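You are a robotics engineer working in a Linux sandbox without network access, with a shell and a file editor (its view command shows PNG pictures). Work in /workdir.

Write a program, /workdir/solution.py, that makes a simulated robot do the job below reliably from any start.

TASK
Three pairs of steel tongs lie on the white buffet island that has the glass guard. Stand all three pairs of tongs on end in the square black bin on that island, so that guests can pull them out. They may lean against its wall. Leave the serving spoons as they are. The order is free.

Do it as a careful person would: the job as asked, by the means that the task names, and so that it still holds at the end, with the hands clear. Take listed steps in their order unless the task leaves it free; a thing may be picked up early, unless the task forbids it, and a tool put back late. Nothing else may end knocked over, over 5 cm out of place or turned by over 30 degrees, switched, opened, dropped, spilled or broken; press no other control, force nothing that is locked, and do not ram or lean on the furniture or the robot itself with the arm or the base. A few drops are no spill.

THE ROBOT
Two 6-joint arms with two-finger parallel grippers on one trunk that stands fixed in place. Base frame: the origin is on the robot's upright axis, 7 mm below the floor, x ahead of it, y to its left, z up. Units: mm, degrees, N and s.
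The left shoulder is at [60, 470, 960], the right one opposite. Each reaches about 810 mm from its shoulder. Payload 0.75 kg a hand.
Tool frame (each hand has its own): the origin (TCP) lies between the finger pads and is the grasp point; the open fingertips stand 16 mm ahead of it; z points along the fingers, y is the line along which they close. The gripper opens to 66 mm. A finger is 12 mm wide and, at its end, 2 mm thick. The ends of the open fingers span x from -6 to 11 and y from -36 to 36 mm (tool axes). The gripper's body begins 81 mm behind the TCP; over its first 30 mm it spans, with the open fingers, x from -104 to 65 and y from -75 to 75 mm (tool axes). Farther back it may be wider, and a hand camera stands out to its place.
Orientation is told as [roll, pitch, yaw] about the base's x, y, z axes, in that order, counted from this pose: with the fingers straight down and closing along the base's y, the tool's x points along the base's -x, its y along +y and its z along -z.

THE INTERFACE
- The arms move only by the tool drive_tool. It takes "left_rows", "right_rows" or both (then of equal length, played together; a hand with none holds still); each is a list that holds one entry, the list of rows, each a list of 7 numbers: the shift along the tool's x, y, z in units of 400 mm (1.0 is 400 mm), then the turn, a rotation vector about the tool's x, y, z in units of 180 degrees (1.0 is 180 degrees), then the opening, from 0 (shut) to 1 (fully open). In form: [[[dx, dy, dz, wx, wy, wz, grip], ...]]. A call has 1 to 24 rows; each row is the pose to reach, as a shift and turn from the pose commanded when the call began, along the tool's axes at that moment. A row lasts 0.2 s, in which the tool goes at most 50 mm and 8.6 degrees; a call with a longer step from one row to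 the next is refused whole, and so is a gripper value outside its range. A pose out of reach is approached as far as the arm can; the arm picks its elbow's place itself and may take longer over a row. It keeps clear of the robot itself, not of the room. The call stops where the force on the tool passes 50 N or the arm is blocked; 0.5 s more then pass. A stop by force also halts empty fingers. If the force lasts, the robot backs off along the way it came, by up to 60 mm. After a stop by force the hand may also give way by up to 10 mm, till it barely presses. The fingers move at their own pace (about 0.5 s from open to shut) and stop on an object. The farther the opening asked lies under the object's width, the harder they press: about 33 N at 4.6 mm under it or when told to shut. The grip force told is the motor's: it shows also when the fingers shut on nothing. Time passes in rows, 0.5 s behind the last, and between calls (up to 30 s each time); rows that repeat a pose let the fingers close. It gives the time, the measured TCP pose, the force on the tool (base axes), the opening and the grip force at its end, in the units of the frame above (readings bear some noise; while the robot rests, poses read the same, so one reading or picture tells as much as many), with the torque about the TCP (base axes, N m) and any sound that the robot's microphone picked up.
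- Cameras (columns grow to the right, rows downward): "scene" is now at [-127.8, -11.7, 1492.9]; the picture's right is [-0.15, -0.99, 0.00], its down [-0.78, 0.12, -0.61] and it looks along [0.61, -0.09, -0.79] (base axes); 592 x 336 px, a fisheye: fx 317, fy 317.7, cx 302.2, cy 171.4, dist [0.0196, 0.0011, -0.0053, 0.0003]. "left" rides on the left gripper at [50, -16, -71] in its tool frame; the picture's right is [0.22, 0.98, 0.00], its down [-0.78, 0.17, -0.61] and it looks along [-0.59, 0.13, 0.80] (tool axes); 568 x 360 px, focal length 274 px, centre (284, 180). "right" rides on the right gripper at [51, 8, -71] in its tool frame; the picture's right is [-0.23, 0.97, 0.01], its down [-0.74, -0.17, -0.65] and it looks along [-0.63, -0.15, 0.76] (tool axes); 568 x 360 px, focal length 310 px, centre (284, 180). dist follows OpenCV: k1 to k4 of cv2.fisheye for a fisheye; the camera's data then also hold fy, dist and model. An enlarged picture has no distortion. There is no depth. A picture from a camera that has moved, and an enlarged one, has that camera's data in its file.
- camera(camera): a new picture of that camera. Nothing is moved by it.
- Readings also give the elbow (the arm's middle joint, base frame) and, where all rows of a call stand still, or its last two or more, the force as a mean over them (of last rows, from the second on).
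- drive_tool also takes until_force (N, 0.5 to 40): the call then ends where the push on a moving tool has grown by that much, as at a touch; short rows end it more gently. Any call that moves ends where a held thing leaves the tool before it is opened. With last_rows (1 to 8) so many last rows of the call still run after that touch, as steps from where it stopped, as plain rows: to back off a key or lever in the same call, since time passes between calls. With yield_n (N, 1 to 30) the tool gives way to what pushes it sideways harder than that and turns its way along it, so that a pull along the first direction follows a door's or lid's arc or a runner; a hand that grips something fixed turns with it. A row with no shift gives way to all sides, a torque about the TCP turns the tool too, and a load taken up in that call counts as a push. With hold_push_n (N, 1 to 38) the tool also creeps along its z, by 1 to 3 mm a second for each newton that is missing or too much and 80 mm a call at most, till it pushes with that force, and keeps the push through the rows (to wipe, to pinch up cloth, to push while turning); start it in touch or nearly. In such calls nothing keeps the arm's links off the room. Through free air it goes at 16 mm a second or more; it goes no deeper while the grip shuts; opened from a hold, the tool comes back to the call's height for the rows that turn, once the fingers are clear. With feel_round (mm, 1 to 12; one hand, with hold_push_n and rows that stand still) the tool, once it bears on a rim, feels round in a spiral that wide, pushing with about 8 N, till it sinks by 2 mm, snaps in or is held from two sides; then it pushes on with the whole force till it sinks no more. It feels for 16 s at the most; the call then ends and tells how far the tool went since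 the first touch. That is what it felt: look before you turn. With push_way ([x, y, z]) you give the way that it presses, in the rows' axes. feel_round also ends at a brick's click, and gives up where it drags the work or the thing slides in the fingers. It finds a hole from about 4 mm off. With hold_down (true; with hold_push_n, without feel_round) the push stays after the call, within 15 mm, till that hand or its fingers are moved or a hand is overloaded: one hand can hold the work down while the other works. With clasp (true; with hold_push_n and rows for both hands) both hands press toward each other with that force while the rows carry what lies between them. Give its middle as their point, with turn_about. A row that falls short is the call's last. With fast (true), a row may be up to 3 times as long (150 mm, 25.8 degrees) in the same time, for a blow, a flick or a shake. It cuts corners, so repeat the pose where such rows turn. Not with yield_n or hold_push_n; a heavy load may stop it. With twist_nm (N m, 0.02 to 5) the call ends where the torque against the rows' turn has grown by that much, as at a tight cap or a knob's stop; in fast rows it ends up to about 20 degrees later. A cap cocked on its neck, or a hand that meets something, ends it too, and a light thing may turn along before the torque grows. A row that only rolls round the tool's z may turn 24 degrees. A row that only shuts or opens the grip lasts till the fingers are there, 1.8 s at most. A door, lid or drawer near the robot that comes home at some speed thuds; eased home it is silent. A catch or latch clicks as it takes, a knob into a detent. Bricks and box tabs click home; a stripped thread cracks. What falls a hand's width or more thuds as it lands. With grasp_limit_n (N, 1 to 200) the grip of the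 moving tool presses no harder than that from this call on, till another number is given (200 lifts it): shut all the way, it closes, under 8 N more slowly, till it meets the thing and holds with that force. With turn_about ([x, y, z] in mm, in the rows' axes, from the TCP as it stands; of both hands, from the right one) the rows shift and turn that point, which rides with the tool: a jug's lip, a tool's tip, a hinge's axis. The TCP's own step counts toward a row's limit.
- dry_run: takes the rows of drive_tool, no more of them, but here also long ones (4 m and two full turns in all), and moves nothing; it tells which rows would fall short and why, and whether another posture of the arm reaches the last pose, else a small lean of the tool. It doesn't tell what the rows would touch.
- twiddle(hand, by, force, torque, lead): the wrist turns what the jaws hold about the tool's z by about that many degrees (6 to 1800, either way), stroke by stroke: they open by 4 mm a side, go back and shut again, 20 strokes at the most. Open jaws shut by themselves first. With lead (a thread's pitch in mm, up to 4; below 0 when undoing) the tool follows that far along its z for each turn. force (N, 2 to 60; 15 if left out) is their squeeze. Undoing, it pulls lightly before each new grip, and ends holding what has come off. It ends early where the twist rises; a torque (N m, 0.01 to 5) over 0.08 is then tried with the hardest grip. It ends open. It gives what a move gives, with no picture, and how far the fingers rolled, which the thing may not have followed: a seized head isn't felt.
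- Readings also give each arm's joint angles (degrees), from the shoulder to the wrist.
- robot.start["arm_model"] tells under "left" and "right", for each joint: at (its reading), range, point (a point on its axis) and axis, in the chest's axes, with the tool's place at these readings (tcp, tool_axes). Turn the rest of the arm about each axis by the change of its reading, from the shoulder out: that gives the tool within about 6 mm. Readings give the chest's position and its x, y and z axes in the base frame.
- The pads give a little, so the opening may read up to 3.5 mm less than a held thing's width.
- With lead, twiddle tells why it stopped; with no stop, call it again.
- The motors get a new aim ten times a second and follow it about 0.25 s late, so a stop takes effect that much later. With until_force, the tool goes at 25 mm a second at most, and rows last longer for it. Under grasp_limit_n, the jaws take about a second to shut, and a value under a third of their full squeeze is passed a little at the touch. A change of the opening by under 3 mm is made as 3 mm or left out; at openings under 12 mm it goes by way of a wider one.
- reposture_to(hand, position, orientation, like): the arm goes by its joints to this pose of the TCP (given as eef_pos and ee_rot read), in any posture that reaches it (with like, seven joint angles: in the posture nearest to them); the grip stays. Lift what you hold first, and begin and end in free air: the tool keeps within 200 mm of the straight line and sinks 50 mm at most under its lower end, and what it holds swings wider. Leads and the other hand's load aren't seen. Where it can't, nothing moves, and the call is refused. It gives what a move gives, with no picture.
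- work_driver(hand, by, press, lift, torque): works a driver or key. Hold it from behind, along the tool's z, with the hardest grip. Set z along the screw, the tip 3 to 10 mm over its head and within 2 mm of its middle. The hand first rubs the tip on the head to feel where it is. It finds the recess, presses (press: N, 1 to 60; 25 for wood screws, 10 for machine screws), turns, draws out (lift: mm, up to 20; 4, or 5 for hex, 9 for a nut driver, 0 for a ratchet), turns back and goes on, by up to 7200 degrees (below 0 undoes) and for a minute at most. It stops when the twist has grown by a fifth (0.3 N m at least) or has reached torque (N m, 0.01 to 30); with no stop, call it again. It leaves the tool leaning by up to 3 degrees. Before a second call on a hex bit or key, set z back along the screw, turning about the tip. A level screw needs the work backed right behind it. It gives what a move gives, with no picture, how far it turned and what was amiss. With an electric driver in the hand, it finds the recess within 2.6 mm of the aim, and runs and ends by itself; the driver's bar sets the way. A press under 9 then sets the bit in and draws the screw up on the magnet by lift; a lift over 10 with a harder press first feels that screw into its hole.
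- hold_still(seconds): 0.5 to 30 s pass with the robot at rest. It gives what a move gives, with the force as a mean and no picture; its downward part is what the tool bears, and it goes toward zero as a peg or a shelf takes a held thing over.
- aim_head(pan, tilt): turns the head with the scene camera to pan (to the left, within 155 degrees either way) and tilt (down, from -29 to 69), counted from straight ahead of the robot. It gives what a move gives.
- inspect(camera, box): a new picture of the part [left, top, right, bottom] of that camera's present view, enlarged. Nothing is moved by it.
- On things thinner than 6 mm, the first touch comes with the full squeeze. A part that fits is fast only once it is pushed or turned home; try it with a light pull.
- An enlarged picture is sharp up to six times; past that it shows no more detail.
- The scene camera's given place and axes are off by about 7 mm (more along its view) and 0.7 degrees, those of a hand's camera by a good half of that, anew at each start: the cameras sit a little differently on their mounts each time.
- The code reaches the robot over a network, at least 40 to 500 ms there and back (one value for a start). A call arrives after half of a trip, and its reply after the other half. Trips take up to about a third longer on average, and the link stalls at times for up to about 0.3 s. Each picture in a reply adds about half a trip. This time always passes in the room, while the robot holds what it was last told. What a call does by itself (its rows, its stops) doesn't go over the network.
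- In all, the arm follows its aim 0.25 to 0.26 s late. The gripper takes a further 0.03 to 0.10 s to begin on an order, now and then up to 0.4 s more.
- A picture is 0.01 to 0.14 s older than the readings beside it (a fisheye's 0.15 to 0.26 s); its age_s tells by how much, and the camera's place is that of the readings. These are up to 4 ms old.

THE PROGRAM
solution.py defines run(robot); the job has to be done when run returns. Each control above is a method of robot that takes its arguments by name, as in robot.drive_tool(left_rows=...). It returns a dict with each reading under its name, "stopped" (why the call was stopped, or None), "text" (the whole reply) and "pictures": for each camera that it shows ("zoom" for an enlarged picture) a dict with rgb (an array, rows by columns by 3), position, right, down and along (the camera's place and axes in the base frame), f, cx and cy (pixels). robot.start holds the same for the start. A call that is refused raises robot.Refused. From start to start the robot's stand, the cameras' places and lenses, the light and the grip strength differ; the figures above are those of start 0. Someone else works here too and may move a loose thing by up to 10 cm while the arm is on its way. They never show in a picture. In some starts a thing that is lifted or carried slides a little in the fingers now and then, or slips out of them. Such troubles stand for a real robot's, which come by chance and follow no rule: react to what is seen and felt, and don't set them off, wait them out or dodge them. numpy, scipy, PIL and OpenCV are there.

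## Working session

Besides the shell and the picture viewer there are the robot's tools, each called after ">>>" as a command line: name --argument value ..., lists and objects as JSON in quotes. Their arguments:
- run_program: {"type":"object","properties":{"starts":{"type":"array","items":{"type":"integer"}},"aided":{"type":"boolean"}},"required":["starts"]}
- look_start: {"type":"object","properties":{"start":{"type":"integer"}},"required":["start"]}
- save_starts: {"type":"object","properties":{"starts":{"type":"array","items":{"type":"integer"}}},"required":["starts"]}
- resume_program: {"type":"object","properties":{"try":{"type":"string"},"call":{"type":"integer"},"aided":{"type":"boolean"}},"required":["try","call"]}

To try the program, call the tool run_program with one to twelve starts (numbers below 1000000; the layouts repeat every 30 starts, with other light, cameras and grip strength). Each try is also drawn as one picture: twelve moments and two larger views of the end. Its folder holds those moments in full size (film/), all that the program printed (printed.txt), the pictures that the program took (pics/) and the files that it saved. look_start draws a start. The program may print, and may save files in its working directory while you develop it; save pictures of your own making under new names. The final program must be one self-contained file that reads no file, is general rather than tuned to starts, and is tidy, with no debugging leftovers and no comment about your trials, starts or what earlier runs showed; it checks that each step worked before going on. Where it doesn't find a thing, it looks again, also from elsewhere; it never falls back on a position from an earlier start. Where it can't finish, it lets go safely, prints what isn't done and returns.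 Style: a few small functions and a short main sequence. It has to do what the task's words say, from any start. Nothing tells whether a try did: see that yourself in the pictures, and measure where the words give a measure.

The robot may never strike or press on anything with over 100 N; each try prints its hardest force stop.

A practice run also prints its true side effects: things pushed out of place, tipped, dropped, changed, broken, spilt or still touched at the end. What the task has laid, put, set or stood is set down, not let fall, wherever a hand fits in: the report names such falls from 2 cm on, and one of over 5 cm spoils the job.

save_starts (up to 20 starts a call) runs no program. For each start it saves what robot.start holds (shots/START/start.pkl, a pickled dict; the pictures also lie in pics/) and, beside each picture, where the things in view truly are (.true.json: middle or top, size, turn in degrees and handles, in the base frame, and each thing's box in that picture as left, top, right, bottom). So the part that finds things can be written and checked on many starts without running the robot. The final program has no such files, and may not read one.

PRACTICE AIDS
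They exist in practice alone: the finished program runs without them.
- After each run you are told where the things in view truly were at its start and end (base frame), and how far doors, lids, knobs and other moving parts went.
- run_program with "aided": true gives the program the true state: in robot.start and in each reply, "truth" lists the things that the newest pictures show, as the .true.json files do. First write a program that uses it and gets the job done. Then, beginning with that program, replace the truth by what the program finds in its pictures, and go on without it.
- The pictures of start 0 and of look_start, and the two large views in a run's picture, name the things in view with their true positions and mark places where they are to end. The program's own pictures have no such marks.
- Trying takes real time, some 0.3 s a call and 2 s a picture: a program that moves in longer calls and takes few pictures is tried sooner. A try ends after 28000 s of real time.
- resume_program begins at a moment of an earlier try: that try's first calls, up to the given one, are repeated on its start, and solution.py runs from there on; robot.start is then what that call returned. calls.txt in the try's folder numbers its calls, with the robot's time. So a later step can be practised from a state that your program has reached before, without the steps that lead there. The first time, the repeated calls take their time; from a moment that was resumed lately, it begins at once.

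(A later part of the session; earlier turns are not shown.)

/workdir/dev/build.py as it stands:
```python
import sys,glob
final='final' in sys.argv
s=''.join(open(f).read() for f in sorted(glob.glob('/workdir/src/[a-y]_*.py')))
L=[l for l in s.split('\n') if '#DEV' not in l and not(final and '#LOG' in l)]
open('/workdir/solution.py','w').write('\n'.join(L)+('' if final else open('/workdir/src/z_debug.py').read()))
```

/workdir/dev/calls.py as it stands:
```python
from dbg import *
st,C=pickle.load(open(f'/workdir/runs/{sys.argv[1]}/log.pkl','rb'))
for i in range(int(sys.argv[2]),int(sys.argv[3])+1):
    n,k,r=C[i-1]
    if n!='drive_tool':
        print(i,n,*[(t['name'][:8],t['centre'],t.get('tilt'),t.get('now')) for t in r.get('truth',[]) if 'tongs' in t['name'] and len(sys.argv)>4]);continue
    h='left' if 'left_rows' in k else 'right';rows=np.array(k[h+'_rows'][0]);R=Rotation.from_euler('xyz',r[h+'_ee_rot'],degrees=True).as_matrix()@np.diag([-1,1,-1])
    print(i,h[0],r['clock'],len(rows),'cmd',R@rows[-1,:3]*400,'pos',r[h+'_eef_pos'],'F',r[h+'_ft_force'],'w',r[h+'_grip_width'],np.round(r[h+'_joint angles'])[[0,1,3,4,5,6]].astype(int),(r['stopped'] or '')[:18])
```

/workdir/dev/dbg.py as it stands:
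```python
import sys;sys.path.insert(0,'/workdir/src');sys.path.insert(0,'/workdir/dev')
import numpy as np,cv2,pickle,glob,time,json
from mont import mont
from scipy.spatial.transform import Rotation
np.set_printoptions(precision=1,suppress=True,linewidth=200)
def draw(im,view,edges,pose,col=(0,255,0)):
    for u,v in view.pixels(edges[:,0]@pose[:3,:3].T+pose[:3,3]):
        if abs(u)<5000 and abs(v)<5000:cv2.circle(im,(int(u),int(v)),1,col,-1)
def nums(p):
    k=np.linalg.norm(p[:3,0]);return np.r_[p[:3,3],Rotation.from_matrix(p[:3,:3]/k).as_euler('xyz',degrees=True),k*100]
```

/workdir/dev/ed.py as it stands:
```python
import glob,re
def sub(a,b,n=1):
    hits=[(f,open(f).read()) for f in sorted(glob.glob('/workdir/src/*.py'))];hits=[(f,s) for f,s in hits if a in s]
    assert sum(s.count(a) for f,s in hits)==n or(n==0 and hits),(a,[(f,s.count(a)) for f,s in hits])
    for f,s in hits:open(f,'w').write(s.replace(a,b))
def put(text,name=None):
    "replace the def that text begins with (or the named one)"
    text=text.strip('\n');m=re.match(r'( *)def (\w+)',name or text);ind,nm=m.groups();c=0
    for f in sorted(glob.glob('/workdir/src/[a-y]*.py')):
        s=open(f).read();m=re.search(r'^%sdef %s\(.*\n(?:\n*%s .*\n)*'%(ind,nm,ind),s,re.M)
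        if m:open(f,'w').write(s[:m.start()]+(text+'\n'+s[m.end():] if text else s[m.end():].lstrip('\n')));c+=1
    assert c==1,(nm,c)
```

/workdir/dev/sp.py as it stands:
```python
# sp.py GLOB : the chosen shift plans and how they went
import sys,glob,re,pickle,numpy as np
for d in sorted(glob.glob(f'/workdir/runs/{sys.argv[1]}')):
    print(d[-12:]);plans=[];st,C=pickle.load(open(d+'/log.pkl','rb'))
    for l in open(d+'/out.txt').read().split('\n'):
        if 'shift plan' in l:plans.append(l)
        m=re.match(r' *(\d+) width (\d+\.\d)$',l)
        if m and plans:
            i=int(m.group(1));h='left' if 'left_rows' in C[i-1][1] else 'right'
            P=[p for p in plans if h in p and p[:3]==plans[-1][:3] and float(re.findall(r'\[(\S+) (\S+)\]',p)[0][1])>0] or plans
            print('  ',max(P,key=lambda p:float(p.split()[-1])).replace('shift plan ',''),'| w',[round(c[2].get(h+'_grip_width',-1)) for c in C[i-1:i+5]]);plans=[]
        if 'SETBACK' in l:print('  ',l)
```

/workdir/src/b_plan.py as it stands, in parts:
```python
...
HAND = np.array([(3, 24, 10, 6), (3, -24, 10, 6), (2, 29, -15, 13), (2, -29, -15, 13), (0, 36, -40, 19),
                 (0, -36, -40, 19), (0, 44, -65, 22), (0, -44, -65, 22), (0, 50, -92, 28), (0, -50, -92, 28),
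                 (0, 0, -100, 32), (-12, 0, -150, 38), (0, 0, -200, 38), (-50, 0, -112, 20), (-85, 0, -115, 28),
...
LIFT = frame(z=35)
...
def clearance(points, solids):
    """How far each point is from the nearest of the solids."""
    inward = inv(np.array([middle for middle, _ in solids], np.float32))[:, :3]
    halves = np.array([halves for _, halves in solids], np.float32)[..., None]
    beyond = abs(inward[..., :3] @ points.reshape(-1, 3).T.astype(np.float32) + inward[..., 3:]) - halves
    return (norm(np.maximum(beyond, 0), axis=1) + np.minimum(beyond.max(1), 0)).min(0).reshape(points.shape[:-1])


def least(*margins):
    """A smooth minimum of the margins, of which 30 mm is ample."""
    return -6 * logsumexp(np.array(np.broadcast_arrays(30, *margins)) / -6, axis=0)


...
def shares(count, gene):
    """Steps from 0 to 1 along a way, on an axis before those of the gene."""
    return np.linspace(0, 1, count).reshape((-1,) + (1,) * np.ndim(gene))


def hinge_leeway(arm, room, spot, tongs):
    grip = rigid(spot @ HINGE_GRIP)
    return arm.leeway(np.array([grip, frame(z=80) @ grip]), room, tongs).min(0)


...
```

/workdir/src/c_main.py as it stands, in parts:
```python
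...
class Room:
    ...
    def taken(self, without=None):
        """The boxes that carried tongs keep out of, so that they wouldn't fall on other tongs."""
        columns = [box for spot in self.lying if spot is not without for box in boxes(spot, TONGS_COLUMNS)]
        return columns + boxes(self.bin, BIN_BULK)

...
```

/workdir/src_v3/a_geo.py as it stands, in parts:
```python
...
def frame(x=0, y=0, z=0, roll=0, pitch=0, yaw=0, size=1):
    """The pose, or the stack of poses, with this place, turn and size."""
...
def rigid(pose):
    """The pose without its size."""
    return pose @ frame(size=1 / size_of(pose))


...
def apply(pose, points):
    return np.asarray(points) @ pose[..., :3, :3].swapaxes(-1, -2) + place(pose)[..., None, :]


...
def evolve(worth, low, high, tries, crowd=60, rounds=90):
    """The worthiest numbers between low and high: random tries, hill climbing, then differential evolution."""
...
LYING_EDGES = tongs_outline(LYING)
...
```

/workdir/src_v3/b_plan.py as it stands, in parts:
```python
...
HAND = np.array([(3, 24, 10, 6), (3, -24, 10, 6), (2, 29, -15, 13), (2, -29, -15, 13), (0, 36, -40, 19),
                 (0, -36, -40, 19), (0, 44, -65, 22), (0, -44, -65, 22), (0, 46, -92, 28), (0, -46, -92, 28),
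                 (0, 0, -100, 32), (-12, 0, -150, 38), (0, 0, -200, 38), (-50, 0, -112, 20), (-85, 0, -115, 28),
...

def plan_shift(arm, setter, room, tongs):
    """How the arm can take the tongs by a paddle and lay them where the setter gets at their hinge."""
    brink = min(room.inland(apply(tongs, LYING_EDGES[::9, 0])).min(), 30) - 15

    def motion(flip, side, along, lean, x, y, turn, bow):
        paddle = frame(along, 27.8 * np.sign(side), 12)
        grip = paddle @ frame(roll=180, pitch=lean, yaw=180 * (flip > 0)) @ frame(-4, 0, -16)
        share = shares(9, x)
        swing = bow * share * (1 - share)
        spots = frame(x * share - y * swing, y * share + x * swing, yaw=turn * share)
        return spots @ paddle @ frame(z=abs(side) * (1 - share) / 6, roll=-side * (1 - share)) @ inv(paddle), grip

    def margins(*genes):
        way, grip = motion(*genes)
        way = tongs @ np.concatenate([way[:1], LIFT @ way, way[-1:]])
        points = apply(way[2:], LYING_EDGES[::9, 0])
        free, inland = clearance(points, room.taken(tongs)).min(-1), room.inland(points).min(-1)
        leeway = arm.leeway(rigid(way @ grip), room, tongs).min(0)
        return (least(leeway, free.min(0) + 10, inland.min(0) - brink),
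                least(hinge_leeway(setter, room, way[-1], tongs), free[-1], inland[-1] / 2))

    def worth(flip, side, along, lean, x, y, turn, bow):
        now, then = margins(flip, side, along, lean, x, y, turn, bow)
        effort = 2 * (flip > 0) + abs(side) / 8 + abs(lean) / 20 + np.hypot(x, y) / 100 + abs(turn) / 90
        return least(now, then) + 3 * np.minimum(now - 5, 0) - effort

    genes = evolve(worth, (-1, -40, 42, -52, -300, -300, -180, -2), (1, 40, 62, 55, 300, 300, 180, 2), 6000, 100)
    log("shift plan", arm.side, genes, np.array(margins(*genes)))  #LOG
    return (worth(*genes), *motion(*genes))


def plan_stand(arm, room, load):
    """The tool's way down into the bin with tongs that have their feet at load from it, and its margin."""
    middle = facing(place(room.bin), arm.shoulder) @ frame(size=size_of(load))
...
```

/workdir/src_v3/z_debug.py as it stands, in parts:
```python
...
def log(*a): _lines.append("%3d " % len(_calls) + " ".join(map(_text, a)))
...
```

```bash
cd /workdir/dev && awk '$1>=89 && $1<=168' ../runs/025_start43/out.txt | grep -vE 'creep|offset|stand plan|travel|settled' | cut -c1-140 | head -70; python3 calls.py 025_start43 96 107 | cut -c1-130;  python3 calls.py 025_start73 154 170 | cut -c1-130; cat tr.py | head -20
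```

```text
 89 bin [510 -195 899 0 0 100 93] 0.71 moved 0.24
 89 lying [212 202 0 0 0 179 94] 0.74
 89 lying [320 283 0 0 0 179 93] 0.43
 89 lying [213 185 0 0 0 179 92] 0.27
 89 direct [-69 -184]
 89 shift plan right 1.00 [0 31 -2 62 31 45 152 -5 -1] [5 -16] -26
 89 shift plan right -1.00 [1 -30 -13 47 35 85 101 -56 0] [-7 3] -56
 89 shift plan left 1.00 [-1 4 0 61 55 95 117 0 -1] [5 -15] -20
 89 shift plan left -1.00 [-1 -26 4 60 55 95 110 -2 0] [10 -16] -25
 89 shift plan right 1.00 [-1 30 1 42 -47 -107 2 -50 0] [-3 23] -36
 89 shift plan right -1.00 [1 -35 -17 42 54 -78 32 -37 0] [5 23] -12
 89 direct [-687 -949]
 89 shift plan right 1.00 [1 15 -12 48 36 -14 104 -108 -1] [-8 -5] -59
 89 shift plan right -1.00 [0 -30 -17 47 36 71 92 -88 1] [-3 10] -43
 89 shift plan left 1.00 [0 40 -6 42 -15 155 135 -58 1] [-19 -10] -104
 89 shift plan left -1.00 [1 -35 2 42 -38 155 143 137 -1] [-24 -26] -129
 89 shift plan right 1.00 [1 28 0 54 53 173 199 -90 -1] [-13 -5] -79
 89 shift plan right -1.00 [0 -35 -15 44 46 195 175 -104 0] [-13 -5] -84
 93 bin [510 -195 899 0 0 100 94] 0.69 moved 0.24
 94 sight [-4 8 -6 0 1 -1 100] 0.68 88
 96 sight [0 1 -2 1 1 1 100] 0.65 101
101 width 6.9
105    ! S stopped in row 2 (right hand): the held thing left the tool; the commanded pose is now the measured one
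105 SETBACK the paddle has slipped out
111 bin [502 -197 892 0 0 99 94] 0.71 moved 0.39
111 lying [211 202 0 0 0 180 94] 0.74
111 lying [309 264 0 0 0 157 93] 0.44
111 lying [209 176 0 0 0 171 90] 0.28
111 direct [-52 -3]
111 shift plan right 1.00 [0 29 -6 59 25 58 140 6 0] [6 -21] -30
111 shift plan right -1.00 [0 -29 -19 48 35 92 109 -52 0] [0 3] -33
111 shift plan left 1.00 [-1 17 0 52 47 110 124 -39 -1] [10 5] -4
111 shift plan left -1.00 [0 -21 2 62 55 96 121 -1 -1] [5 -15] -24
111 shift plan right 1.00 [1 -31 -20 49 54 -89 -53 -24 1] [10 23] -6
111 shift plan right -1.00 [-1 -24 2 42 -50 -89 -16 -14 0] [6 23] -3
111 direct [-678 -799]
111 shift plan right 1.00 [1 11 -12 57 37 -7 100 -106 -1] [-5 0] -48
111 shift plan right -1.00 [0 -24 -20 55 39 73 88 -94 0] [-1 13] -35
111 shift plan left 1.00 [0 40 -18 56 4 151 124 -60 -1] [-13 -2] -81
111 shift plan left -1.00 [1 -35 -1 43 -36 152 137 136 0] [-20 -23] -114
111 shift plan right 1.00 [1 4 -7 53 45 23 196 -89 -1] [-11 -9] -70
111 shift plan right -1.00 [0 -23 4 42 54 66 227 -107 -1] [-12 5] -76
113 bin [502 -196 892 0 0 99 93] 0.72 moved 0.36
114 sight [-1 -14 3 1 3 -3 100] 0.70 101
115    ! - right hand out of reach, approached as far as the arm can: row 4 (row 4: joint 2 at its end (1 is at the shoulder); short by 11.0
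116    ! - right hand out of reach, approached as far as the arm can: row 1 (row 1: the arm is stretched; short by 6.0 mm and 1.0 degrees)
117    ! - right hand out of reach, approached as far as the arm can: row 1 (row 1: the arm is stretched; short by 18.0 mm and 2.0 degrees)
118    ! - right hand out of reach, approached as far as the arm can: row 1 (row 1: the arm is stretched; short by 16.0 mm and 1.0 degrees)
119    ! - right hand out of reach, approached as far as the arm can: row 1 (row 1: the arm is stretched; short by 13.0 mm and 1.0 degrees)
120    ! - right hand out of reach, approached as far as the arm can: row 1 (row 1: the arm is stretched; short by 13.0 mm and 1.0 degrees)
121 sight [-1 -2 1 3 0 0 100] 0.70 103
122    ! - right hand out of reach, approached as far as the arm can: row 2 (row 2: joint 2 at its end (1 is at the shoulder); short by 7.0 
123    ! - right hand out of reach, approached as far as the arm can: row 2 (row 2: joint 2 at its end (1 is at the shoulder); short by 12.0
124    ! - right hand out of reach, approached as far as the arm can: row 1 (row 1: joint 2 at its end (1 is at the shoulder); short by 8.0 
125    ! - right hand out of reach, approached as far as the arm can: row 1 (row 1: joint 2 at its end (1 is at the shoulder); short by 8.0 
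126    ! - right hand out of reach, approached as far as the arm can: row 1 (row 1: joint 2 at its end (1 is at the shoulder); short by 7.0 
127    ! - right hand out of reach, approached as far as the arm can: row 1 (row 1: joint 2 at its end (1 is at the shoulder); short by 7.0 
128 width 5.1
129    ! - right hand out of reach, approached as far as the arm can: row 1 (row 1: joint 2 at its end (1 is at the shoulder); short by 8.0 
130    ! - right hand out of reach, approached as far as the arm can: row 1 (row 1: joint 2 at its end (1 is at the shoulder); short by 11.0
131    ! - right hand out of reach, approached as far as the arm can: row 1 (row 1: joint 2 at its end (1 is at the shoulder); short by 12.0
132    ! - right hand out of reach, approached as far as the arm can: row 1 (row 1: the arm is stretched; short by 13.0 mm and 1.0 degrees)
133    ! - right hand out of reach, approached as far as the arm can: row 1 (row 1: joint 2 at its end (1 is at the shoulder); short by 8.0 
134    ! - right hand out of reach, approached as far as the arm can: row 1 (row 1: joint 2 at its end (1 is at the shoulder); short by 9.0 
135    ! - right hand out of reach, approached as far as the arm can: row 1 (row 1: joint 2 at its end (1 is at the shoulder); short by 13.0
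136    ! - right hand out of reach, approached as far as the arm can: row 1 (row 1: joint 2 at its end (1 is at the shoulder); short by 5.0 
138 lowered [-1 1 12]
144 bin [518 -200 897 0 0 100 93] 0.72 moved 0.34
144 lying [211 202 0 0 0 179 95] 0.73
144 lying [202 167 0 0 0 -178 92] 0.27
96 camera
97 r 206.8 2 cmd [  3.4   1.4 -32.6] pos [717.8, -132.6, 935.9] F [15.6, 3.2, 10.0] w 39.4 [  19   59   38   54   38 -106] 
98 r 207.8 1 cmd [ -1.6  -1.8 -18. ] pos [717.9, -132.7, 935.6] F [13.9, 3.7, 15.0] w 38.9 [  19   59   38   55   38 -107] 
99 r 208.6 1 cmd [ -1.8  -2.  -17.6] pos [718.2, -133.0, 934.7] F [3.9, 2.0, 19.2] w 37.9 [  19   59   38   54   38 -105] 
100 r 209.6 1 cmd [ -2.   -1.7 -16.7] pos [718.0, -133.3, 934.5] F [-8.9, -1.5, 25.8] w 37.6 [  19   59   38   53   38 -105] 
101 r 210.8 2 cmd [0. 0. 0.] pos [718.5, -135.9, 927.5] F [-10.2, -3.9, 23.2] w 6.9 [  19   60   38   53   38 -106] 
102 r 211.8 2 cmd [-1.   1.6 25.5] pos [715.3, -136.1, 928.9] F [-11.9, -2.3, 12.6] w 5.7 [  19   60   36   48   41 -100] 
103 r 212.8 2 cmd [ 1.   1.8 24. ] pos [714.5, -136.0, 929.5] F [-27.6, -8.7, 5.0] w 5.5 [ 19  60  34  47  43 -98] 
104 r 213.8 2 cmd [ 1.4  1.2 23.5] pos [715.2, -134.7, 929.7] F [16.9, 4.7, 0.5] w 5.5 [  19   60   35   49   42 -100] 
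105 r 215.2 2 cmd [ 0.8  0.2 23.3] pos [712.9, -133.3, 935.4] F [-0.3, -0.6, -0.4] w 0.0 [  20   59   36   48   41 -100] stopped i
106 r 216.5 2 cmd [0. 0. 0.] pos [713.0, -133.5, 936.2] F [2.6, 0.0, 1.8] w 45.1 [  20   59   36   49   41 -100] 
107 r 217.5 2 cmd [ 0.2  0.2 30. ] pos [714.0, -133.5, 958.8] F [-20.1, -6.7, -3.8] w 45.4 [ 20  59  31  44  45 -95] 
154 camera
155 r 341.3 2 cmd [  2.8   2.5 -38.3] pos [727.0, -136.9, 935.7] F [9.6, 1.1, 9.8] w 39.4 [  18   64   28   53   43 -104] 
156 r 342.3 1 cmd [ -4.3  -0.5 -17.6] pos [726.8, -137.1, 935.0] F [27.4, 6.6, 13.7] w 37.8 [  18   63   30   54   42 -105] 
157 r 343.4 1 cmd [ -4.1  -0.6 -16.9] pos [723.6, -138.2, 934.5] F [29.9, 8.5, 19.5] w 37.1 [  18   62   32   54   42 -106] 
158 r 344.4 1 cmd [ -0.9   0.5 -16.5] pos [723.4, -138.3, 934.1] F [-24.9, -6.9, 22.5] w 37.1 [  18   62   32   53   42 -105] 
159 r 345.8 2 cmd [0. 0. 0.] pos [721.5, -136.3, 928.9] F [-23.2, -7.7, 20.7] w 7.4 [  18   63   32   53   43 -106] 
160 r 347.1 2 cmd [ 2.1 -0.9 24.1] pos [721.9, -136.9, 929.8] F [-20.1, -5.7, 13.8] w 6.7 [ 18  65  27  48  46 -99] 
161 r 348.4 2 cmd [ 1.2 -0.8 23.2] pos [721.7, -138.8, 930.4] F [2.4, 0.6, 7.4] w 5.0 [ 18  65  26  48  47 -98] 
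162 r 349.6 2 cmd [ 0.9  1.2 22.7] pos [721.7, -138.7, 930.3] F [17.7, 4.1, 2.2] w 5.0 [ 18  65  26  48  47 -98] 
163 r 350.8 2 cmd [ 0.7  1.2 22.8] pos [720.2, -137.1, 937.4] F [16.3, 3.7, -1.8] w 4.2 [ 18  64  27  48  47 -99] 
164 r 352.1 1 cmd [ 2.4 -0.6 15.7] pos [721.4, -135.2, 946.2] F [9.5, 2.6, -5.1] w 3.0 [ 18  64  26  48  47 -98] 
165 r 354.5 8 cmd [-29.7 -73.7  -2.2] pos [714.7, -214.8, 948.0] F [37.1, 7.2, -2.7] w 1.8 [ 11  58  32  48  58 -67] 
166 r 356.7 7 cmd [-1.5  0.6  0. ] pos [712.2, -214.7, 935.8] F [22.6, 4.4, -1.7] w 1.8 [ 11  58  35  50  57 -68] 
167 r 359.1 7 cmd [1.  0.5 0. ] pos [714.4, -213.9, 933.8] F [18.6, 1.8, 5.7] w 1.8 [ 11  58  36  51  56 -70] 
168 r 361.3 7 cmd [-1.2 -0.3  0. ] pos [714.9, -213.7, 933.6] F [26.7, 3.2, 9.1] w 1.8 [ 11  58  36  51  55 -70] 
169 r 363.8 3 cmd [0. 0. 0.] pos [715.0, -213.5, 933.8] F [3.6, 0.8, 0.9] w 29.4 [ 11  58  36  52  55 -70] 
170 r 365.4 4 cmd [-18.7 -35.9  29.3] pos [694.7, -249.7, 931.1] F [30.9, 5.5, -2.9] w 29.4 [  8  51  50  54  55 -76] 
# tr.py RUN : changes of the true places
from dbg import *
for run in sys.argv[1:]:
    st,C=pickle.load(open(f'/workdir/runs/{run}/log.pkl','rb'));last=None
    print(run)
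    for i,(n,k,r) in enumerate(C):
        if n!='inspect':continue
        T=[(t['name'][-3:],*map(int,t['centre']),int(t.get('yaw',t.get('turn',0)) or 0),t.get('tilt')) for t in r.get('truth',[]) if t['name'] in('pastry tongs','left peel bin') and abs(t['centre'][0]-500)<400 and abs(t['centre'][1])<700]
        if T!=last:print(i+1,*[t for t in T if not last or t not in last])
        last=T
```

```bash
cd /workdir && cp src_v3/*.py src/ && cd dev && python3 - <<'E'
from ed import *
put('''
def plan_shift(arm, setter, room, tongs):
    """How the arm can take the tongs by a paddle and lay them where the setter gets at their hinge."""
    brink = min(room.inland(apply(tongs, LYING_EDGES[::9, 0])).min(), 30) - 15

    def motion(flip, side, twist, along, lean, x, y, turn, bow):
        paddle = frame(along, 27.8 * np.sign(side), 12)
        grip = paddle @ frame(roll=180, pitch=lean, yaw=180 * (flip > 0)) @ frame(-4, 0, -16)
        share = shares(9, x)
        swing = bow * share * (1 - share)
        spots = frame(x * share - y * swing, y * share + x * swing, yaw=turn * share)
        askew = frame(z=abs(side) * (1 - share) / 6, roll=-side * (1 - share), yaw=twist * (1 - share))
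        return spots @ paddle @ askew @ inv(paddle), grip

    def margins(*genes):
        way, grip = motion(*genes)
        way = tongs @ np.concatenate([way[:1], LIFT @ way, way[-1:]])
        points = apply(way[2:], LYING_EDGES[::9, 0])
        free, inland = clearance(points, room.taken(tongs)).min(-1), room.inland(points).min(-1)
        leeway = arm.leeway(rigid(way @ grip), room, tongs).min(0)
        return (least(leeway, free.min(0) + 10, inland.min(0) - brink),
                least(hinge_leeway(setter, room, way[-1], tongs), free[-1], inland[-1] / 2))

    def worth(flip, side, twist, along, lean, x, y, turn, bow):
        now, then = margins(flip, side, twist, along, lean, x, y, turn, bow)
        awkward = 2 * (flip > 0) + abs(side) / 8 + abs(twist) / 4 + abs(lean) / 20
        return least(now, then) + 3 * np.minimum(now - 5, 0) - awkward - np.hypot(x, y) / 100 - abs(turn) / 90

    low, high = (-1, -40, -12, 42, -52, -300, -300, -180, -2), (1, 40, 12, 62, 55, 300, 300, 180, 2)
    genes = evolve(worth, low, high, 8000, 100, 100)
    log("shift plan", arm.side, genes, np.array(margins(*genes)), worth(*genes))  #LOG
    return (worth(*genes), *motion(*genes))
''')
sub("(0, 46, -92, 28), (0, -46, -92, 28)","(0, 50, -92, 28), (0, -50, -92, 28)")
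E
python3 build.py
```

```text
(no output)
```

>>> run_program --starts '[43,73,103,163]' --aided true

```text
start 43: the program ran to its end; ended at 461 s after 243 calls; force stops 0; side effects: none; picture: runs/026_start43/film.png
truly, at the start (base frame, mm): pastry tongs middle [493.0, -46.0, 906.0], turned 4.0 degrees; left peel bin middle [506.0, -200.0, 958.0], turned -81.0 degrees; pastry tongs middle [599.0, -72.0, 906.0], turned 5.0 degrees; pastry tongs middle [687.0, -175.0, 906.0], turned 5.0 degrees; tongs arm middle [530.0, -27.0, 907.0], turned to -0.0 degrees (shut 0.0, open 16.0)
truly, at the end (base frame, mm): pastry tongs middle [525.0, -190.0, 981.0], turned 69.0 degrees; left peel bin middle [500.0, -198.0, 958.0], turned -82.0 degrees; pastry tongs middle [513.0, -215.0, 981.0], turned 92.0 degrees; pastry tongs middle [474.0, -212.0, 981.0], turned 87.0 degrees; tongs arm middle [476.0, -173.0, 964.0], turned to -0.0 degrees (shut 0.0, open 16.0); tongs arm middle [512.0, -177.0, 964.0], turned to -0.0 degrees (shut 0.0, open 16.0)
truly, parts that move: tongs arm turns from 0 (shut) to 16 (open) degrees: -0 at the start, -0 to -0 on the way, -0 at the end; tongs arm turns from 0 (shut) to 16 (open) degrees: -0 at the start, -0 to -0 on the way, -0 at the end; tongs arm turns from 0 (shut) to 16 (open) degrees: -0 at the start, -0 to -0 on the way, -0 at the end; tongs arm turns from 0 (shut) to 16 (open) degrees: -0 at the start, -0 to -0 on the way, -0 at the end; tongs arm turns from 0 (shut) to 16 (open) degrees: -0 at the start, -0 to -0 on the way, -0 at the end; tongs arm turns from 0 (shut) to 16 (open) degrees: -0 at the start, -0 to -0 on the way, -0 at the end; tongs arm turns from 0 (shut) to 16 (open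) degrees: -0 at the start, -0 to -0 on the way, -0 at the end; tongs arm turns from 0 (shut) to 16 (open) degrees: -0 at the start, -0 to -0 on the way, -0 at the end

start 73: the program ran to its end; ended at 539 s after 247 calls; force stops 0; side effects: none; picture: runs/026_start73/film.png
truly, at the start (base frame, mm): pastry tongs middle [492.0, -46.0, 906.0], turned 4.0 degrees; left peel bin middle [506.0, -200.0, 958.0], turned -81.0 degrees; pastry tongs middle [606.0, -71.0, 906.0], turned 3.0 degrees; pastry tongs middle [692.0, -175.0, 906.0], turned 4.0 degrees; tongs arm middle [529.0, -27.0, 907.0], turned to -0.0 degrees (shut 0.0, open 16.0)
truly, at the end (base frame, mm): pastry tongs middle [544.0, -203.0, 981.0], turned 101.0 degrees; left peel bin middle [500.0, -195.0, 958.0], turned -78.0 degrees; pastry tongs middle [494.0, -192.0, 981.0], turned 68.0 degrees; pastry tongs middle [472.0, -209.0, 981.0], turned 87.0 degrees; tongs arm middle [474.0, -171.0, 964.0], turned to -0.0 degrees (shut 0.0, open 16.0); tongs arm middle [508.0, -156.0, 964.0], turned to -0.0 degrees (shut 0.0, open 16.0); tongs arm middle [537.0, -166.0, 964.0], turned to -0.0 degrees (shut 0.0, open 16.0)
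truly, parts that move: tongs arm turns from 0 (shut) to 16 (open) degrees: -0 at the start, -0 to -0 on the way, -0 at the end; tongs arm turns from 0 (shut) to 16 (open) degrees: -0 at the start, -0 to -0 on the way, -0 at the end; tongs arm turns from 0 (shut) to 16 (open) degrees: -0 at the start, -0 to -0 on the way, -0 at the end; tongs arm turns from 0 (shut) to 16 (open) degrees: -0 at the start, -0 to -0 on the way, -0 at the end; tongs arm turns from 0 (shut) to 16 (open) degrees: -0 at the start, -0 to -0 on the way, -0 at the end; tongs arm turns from 0 (shut) to 16 (open) degrees: -0 at the start, -0 to -0 on the way, -0 at the end; tongs arm turns from 0 (shut) to 16 (open) degrees: -0 at the start, -0 to -0 on the way, -0 at the end; tongs arm turns from 0 (shut) to 16 (open) degrees: -0 at the start, -0 to -0 on the way, -0 at the end
A step has to be done again: the paddle has slipped out.

start 103: the program ran to its end; ended at 524 s after 238 calls; force stops 0; side effects: none; picture: runs/026_start103/film.png
truly, at the start (base frame, mm): pastry tongs middle [485.0, -47.0, 906.0], turned 5.0 degrees; left peel bin middle [506.0, -200.0, 958.0], turned -81.0 degrees; pastry tongs middle [606.0, -71.0, 906.0], turned 3.0 degrees; pastry tongs middle [688.0, -175.0, 906.0], turned 5.0 degrees; tongs arm middle [522.0, -27.0, 907.0], turned to -0.0 degrees (shut 0.0, open 16.0)
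truly, at the end (base frame, mm): pastry tongs middle [536.0, -209.0, 981.0], turned 78.0 degrees; left peel bin middle [506.0, -200.0, 958.0], turned -81.0 degrees; pastry tongs middle [512.0, -201.0, 982.0], turned 78.0 degrees; pastry tongs middle [479.0, -216.0, 981.0], turned 83.0 degrees; tongs arm middle [484.0, -178.0, 964.0], turned to -0.0 degrees (shut 0.0, open 16.0); tongs arm middle [519.0, -169.0, 964.0], turned to 3.1 degrees (shut 0.0, open 16.0); tongs arm middle [544.0, -171.0, 964.0], turned to -0.0 degrees (shut 0.0, open 16.0)
truly, parts that move: tongs arm turns from 0 (shut) to 16 (open) degrees: -0 at the start, -0 to -0 on the way, -0 at the end; tongs arm turns from 0 (shut) to 16 (open) degrees: -0 at the start, -0 to -0 on the way, -0 at the end; tongs arm turns from 0 (shut) to 16 (open) degrees: -0 at the start, -0 to -0 on the way, -0 at the end; tongs arm turns from 0 (shut) to 16 (open) degrees: -0 at the start, -0 to -0 on the way, -0 at the end; tongs arm turns from 0 (shut) to 16 (open) degrees: -0 at the start, -0 to -0 on the way, -0 at the end; tongs arm turns from 0 (shut) to 16 (open) degrees: -0 at the start, -0 to -0 on the way, -0 at the end; tongs arm turns from 0 (shut) to 16 (open) degrees: -0 at the start, -0 to -0 on the way, -0 at the end; tongs arm turns from 0 (shut) to 16 (open) degrees: -0 at the start, -0 to -0 on the way, -0 at the end

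start 163: the program ran to its end; ended at 439 s after 237 calls; force stops 0; side effects: none; picture: runs/026_start163/film.png
truly, at the start (base frame, mm): pastry tongs middle [486.0, -47.0, 906.0], turned 5.0 degrees; left peel bin middle [506.0, -200.0, 958.0], turned -81.0 degrees; pastry tongs middle [599.0, -72.0, 906.0], turned 5.0 degrees; pastry tongs middle [688.0, -175.0, 906.0], turned 5.0 degrees
truly, at the end (base frame, mm): pastry tongs middle [543.0, -194.0, 981.0], turned 105.0 degrees; left peel bin middle [506.0, -200.0, 958.0], turned -81.0 degrees; pastry tongs middle [516.0, -208.0, 981.0], turned 97.0 degrees; pastry tongs middle [480.0, -199.0, 981.0], turned 97.0 degrees; tongs arm middle [475.0, -161.0, 964.0], turned to -0.0 degrees (shut 0.0, open 16.0); tongs arm middle [511.0, -170.0, 964.0], turned to -0.0 degrees (shut 0.0, open 16.0); tongs arm middle [533.0, -157.0, 964.0], turned to -0.0 degrees (shut 0.0, open 16.0)
truly, parts that move: tongs arm turns from 0 (shut) to 16 (open) degrees: -0 at the start, -0 to -0 on the way, -0 at the end; tongs arm turns from 0 (shut) to 16 (open) degrees: -0 at the start, -0 to -0 on the way, -0 at the end; tongs arm turns from 0 (shut) to 16 (open) degrees: -0 at the start, -0 to -0 on the way, -0 at the end; tongs arm turns from 0 (shut) to 16 (open) degrees: -0 at the start, -0 to -0 on the way, -0 at the end; tongs arm turns from 0 (shut) to 16 (open) degrees: -0 at the start, -0 to -0 on the way, -0 at the end; tongs arm turns from 0 (shut) to 16 (open) degrees: -0 at the start, -0 to -0 on the way, -0 at the end; tongs arm turns from 0 (shut) to 16 (open) degrees: -0 at the start, -0 to -0 on the way, -0 at the end; tongs arm turns from 0 (shut) to 16 (open) degrees: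 -0 at the start, -0 to -0 on the way, -0 at the end
```

```bash
cd /workdir/dev && python3 rep.py '026*'; python3 sp.py '026*'
```

```text
026_start103 238 tilts [0, 2, 0] bin moves [] min: bin 0.31 sight 0.68 hand 1.15 looks 4 lowers 11
      65 in hand [5 7 0 0 -15 -2 95] 1.33 17
      69 in hand [-3 2 11 -1 -13 -1 95] 1.33 17
     193 search right [561 -284 1090 180 -40 -10 100] 29
026_start163 237 tilts [0, 0, 0] bin moves [] min: bin 0.31 sight 0.58 hand 1.08 looks 3 lowers 11
026_start43 243 tilts [0, 0, 0] bin moves [(185, 5), (200, 2)] min: bin 0.38 sight 0.6 hand 1.18 looks 3 lowers 11
026_start73 247 tilts [0, 0, 0] bin moves [(184, 7)] min: bin 0.39 sight 0.62 hand 1.09 looks 3 lowers 11
      20    ! S stopped in row 4 (left hand): the held thing left the tool; the commanded pose is now the measured one
      20 SETBACK the paddle has slipped out
     202 search right [553 -270 1089 180 -40 -9 100] 28
026_start103
     8 right [0 1 0 48 39 70 -16 -52 1] [10 11] 0.63 | w [2, 2, 2, 2, 2, 2]
    26 left [-1 15 2 42 -31 48 9 -35 -1] [17 16] 8 | w [2, 5, 2, 2, 2, 2]
    91 left [-1 24 0 48 50 105 135 -36 -1] [9 5] -5 | w [2, 2, 2, 2, 2, 2]
   113 right [1 0 5 42 47 35 -37 -28 -2] [20 18] 8 | w [4, 4, 4, 4, 4, 4]
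   174 right [-1 40 9 42 -52 -89 -3 -41 1] [-1 19] -29 | w [2, 2, 2, 2, 2, 30]
026_start163
     8 right [1 0 0 46 37 72 -24 -54 0] [13 12] 3 | w [2, 2, 2, 2, 2, 2]
    36 left [0 19 -1 43 -30 46 33 -28 0] [13 16] 5 | w [2, 2, 2, 2, 2, 30]
    92 left [-1 19 -2 54 52 114 126 -36 -1] [5 5] -7 | w [2, 2, 2, 2, 2, 2]
   114 right [1 0 4 42 48 30 -44 -30 -2] [19 19] 8 | w [4, 4, 4, 4, 4, 4]
   174 right [0 40 8 61 -52 -97 -6 -45 0] [-2 23] -32 | w [2, 2, 2, 2, 2, 2]
/026_start43
     8 left [-1 1 0 46 39 75 18 -37 -1] [6 5] -1.77 | w [2, 2, 2, 2, 2, 2]
    32 right [0 0 0 42 46 25 -21 -24 -2] [18 14] 6 | w [5, 5, 5, 5, 5, 5]
    97 left [-1 5 0 62 55 95 119 0 -1] [6 -15] -21 | w [2, 2, 2, 2, 2, 2]
   118 right [1 3 0 42 44 -8 -37 -70 -2] [17 17] 7 | w [4, 4, 4, 4, 4, 4]
   181 right [0 40 7 42 -51 -69 3 -43 1] [4 20] -9 | w [2, 2, 2, 2, 2, 2]
/026_start73
     8 left [0 0 0 54 20 77 14 -39 0] [8 7] 1.23 | w [2, 2, 0, 45, 45, 45]
    20 SETBACK the paddle has slipped out
    24 left [0 0 0 62 7 47 -85 -64 0] [18 5] 3 | w [5, 2, 2, 2, 2, 2]
    42 left [-1 16 0 43 -29 45 -50 -57 -1] [18 17] 8 | w [2, 2, 2, 2, 2, 30]
    97 left [-1 16 1 51 53 106 135 -36 0] [8 6] -4 | w [2, 2, 2, 2, 2, 2]
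   119 right [1 0 3 42 44 35 -41 -30 -1] [17 20] 8 | w [4, 4, 4, 4, 4, 4]
   180 right [-1 40 6 44 -49 -128 11 -45 1] [4 21] -9 | w [2, 2, 2, 2, 2, 2]
```

```bash
cd /workdir && python3 dev/build.py final && awk 'length>120' solution.py; diff final_v3.py solution.py; grep -nE 'log\(|show\(|#LOG|#DEV|open\(|pickle|truth' solution.py; python3 -m pyflakes solution.py 2>&1 | head; cp solution.py final_v4.py; cp -r src src_v4
```

```text
226c226
<                  (0, -36, -40, 19), (0, 44, -65, 22), (0, -44, -65, 22), (0, 46, -92, 28), (0, -46, -92, 28),
---
>                  (0, -36, -40, 19), (0, 44, -65, 22), (0, -44, -65, 22), (0, 50, -92, 28), (0, -50, -92, 28),
299c299
<     def motion(flip, side, along, lean, x, y, turn, bow):
---
>     def motion(flip, side, twist, along, lean, x, y, turn, bow):
305c305,306
<         return spots @ paddle @ frame(z=abs(side) * (1 - share) / 6, roll=-side * (1 - share)) @ inv(paddle), grip
---
>         askew = frame(z=abs(side) * (1 - share) / 6, roll=-side * (1 - share), yaw=twist * (1 - share))
>         return spots @ paddle @ askew @ inv(paddle), grip
316,319c317,320
<     def worth(flip, side, along, lean, x, y, turn, bow):
<         now, then = margins(flip, side, along, lean, x, y, turn, bow)
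<         effort = 2 * (flip > 0) + abs(side) / 8 + abs(lean) / 20 + np.hypot(x, y) / 100 + abs(turn) / 90
<         return least(now, then) + 3 * np.minimum(now - 5, 0) - effort
---
>     def worth(flip, side, twist, along, lean, x, y, turn, bow):
>         now, then = margins(flip, side, twist, along, lean, x, y, turn, bow)
>         awkward = 2 * (flip > 0) + abs(side) / 8 + abs(twist) / 4 + abs(lean) / 20
>         return least(now, then) + 3 * np.minimum(now - 5, 0) - awkward - np.hypot(x, y) / 100 - abs(turn) / 90
321c322,323
<     genes = evolve(worth, (-1, -40, 42, -52, -300, -300, -180, -2), (1, 40, 62, 55, 300, 300, 180, 2), 6000, 100)
---
>     low, high = (-1, -40, -12, 42, -52, -300, -300, -180, -2), (1, 40, 12, 62, 55, 300, 300, 180, 2)
>     genes = evolve(worth, low, high, 8000, 100, 100)
524:    grey = np.log(view.rgb.mean(2) + 20)
python3.13: No module named pyflakes
```

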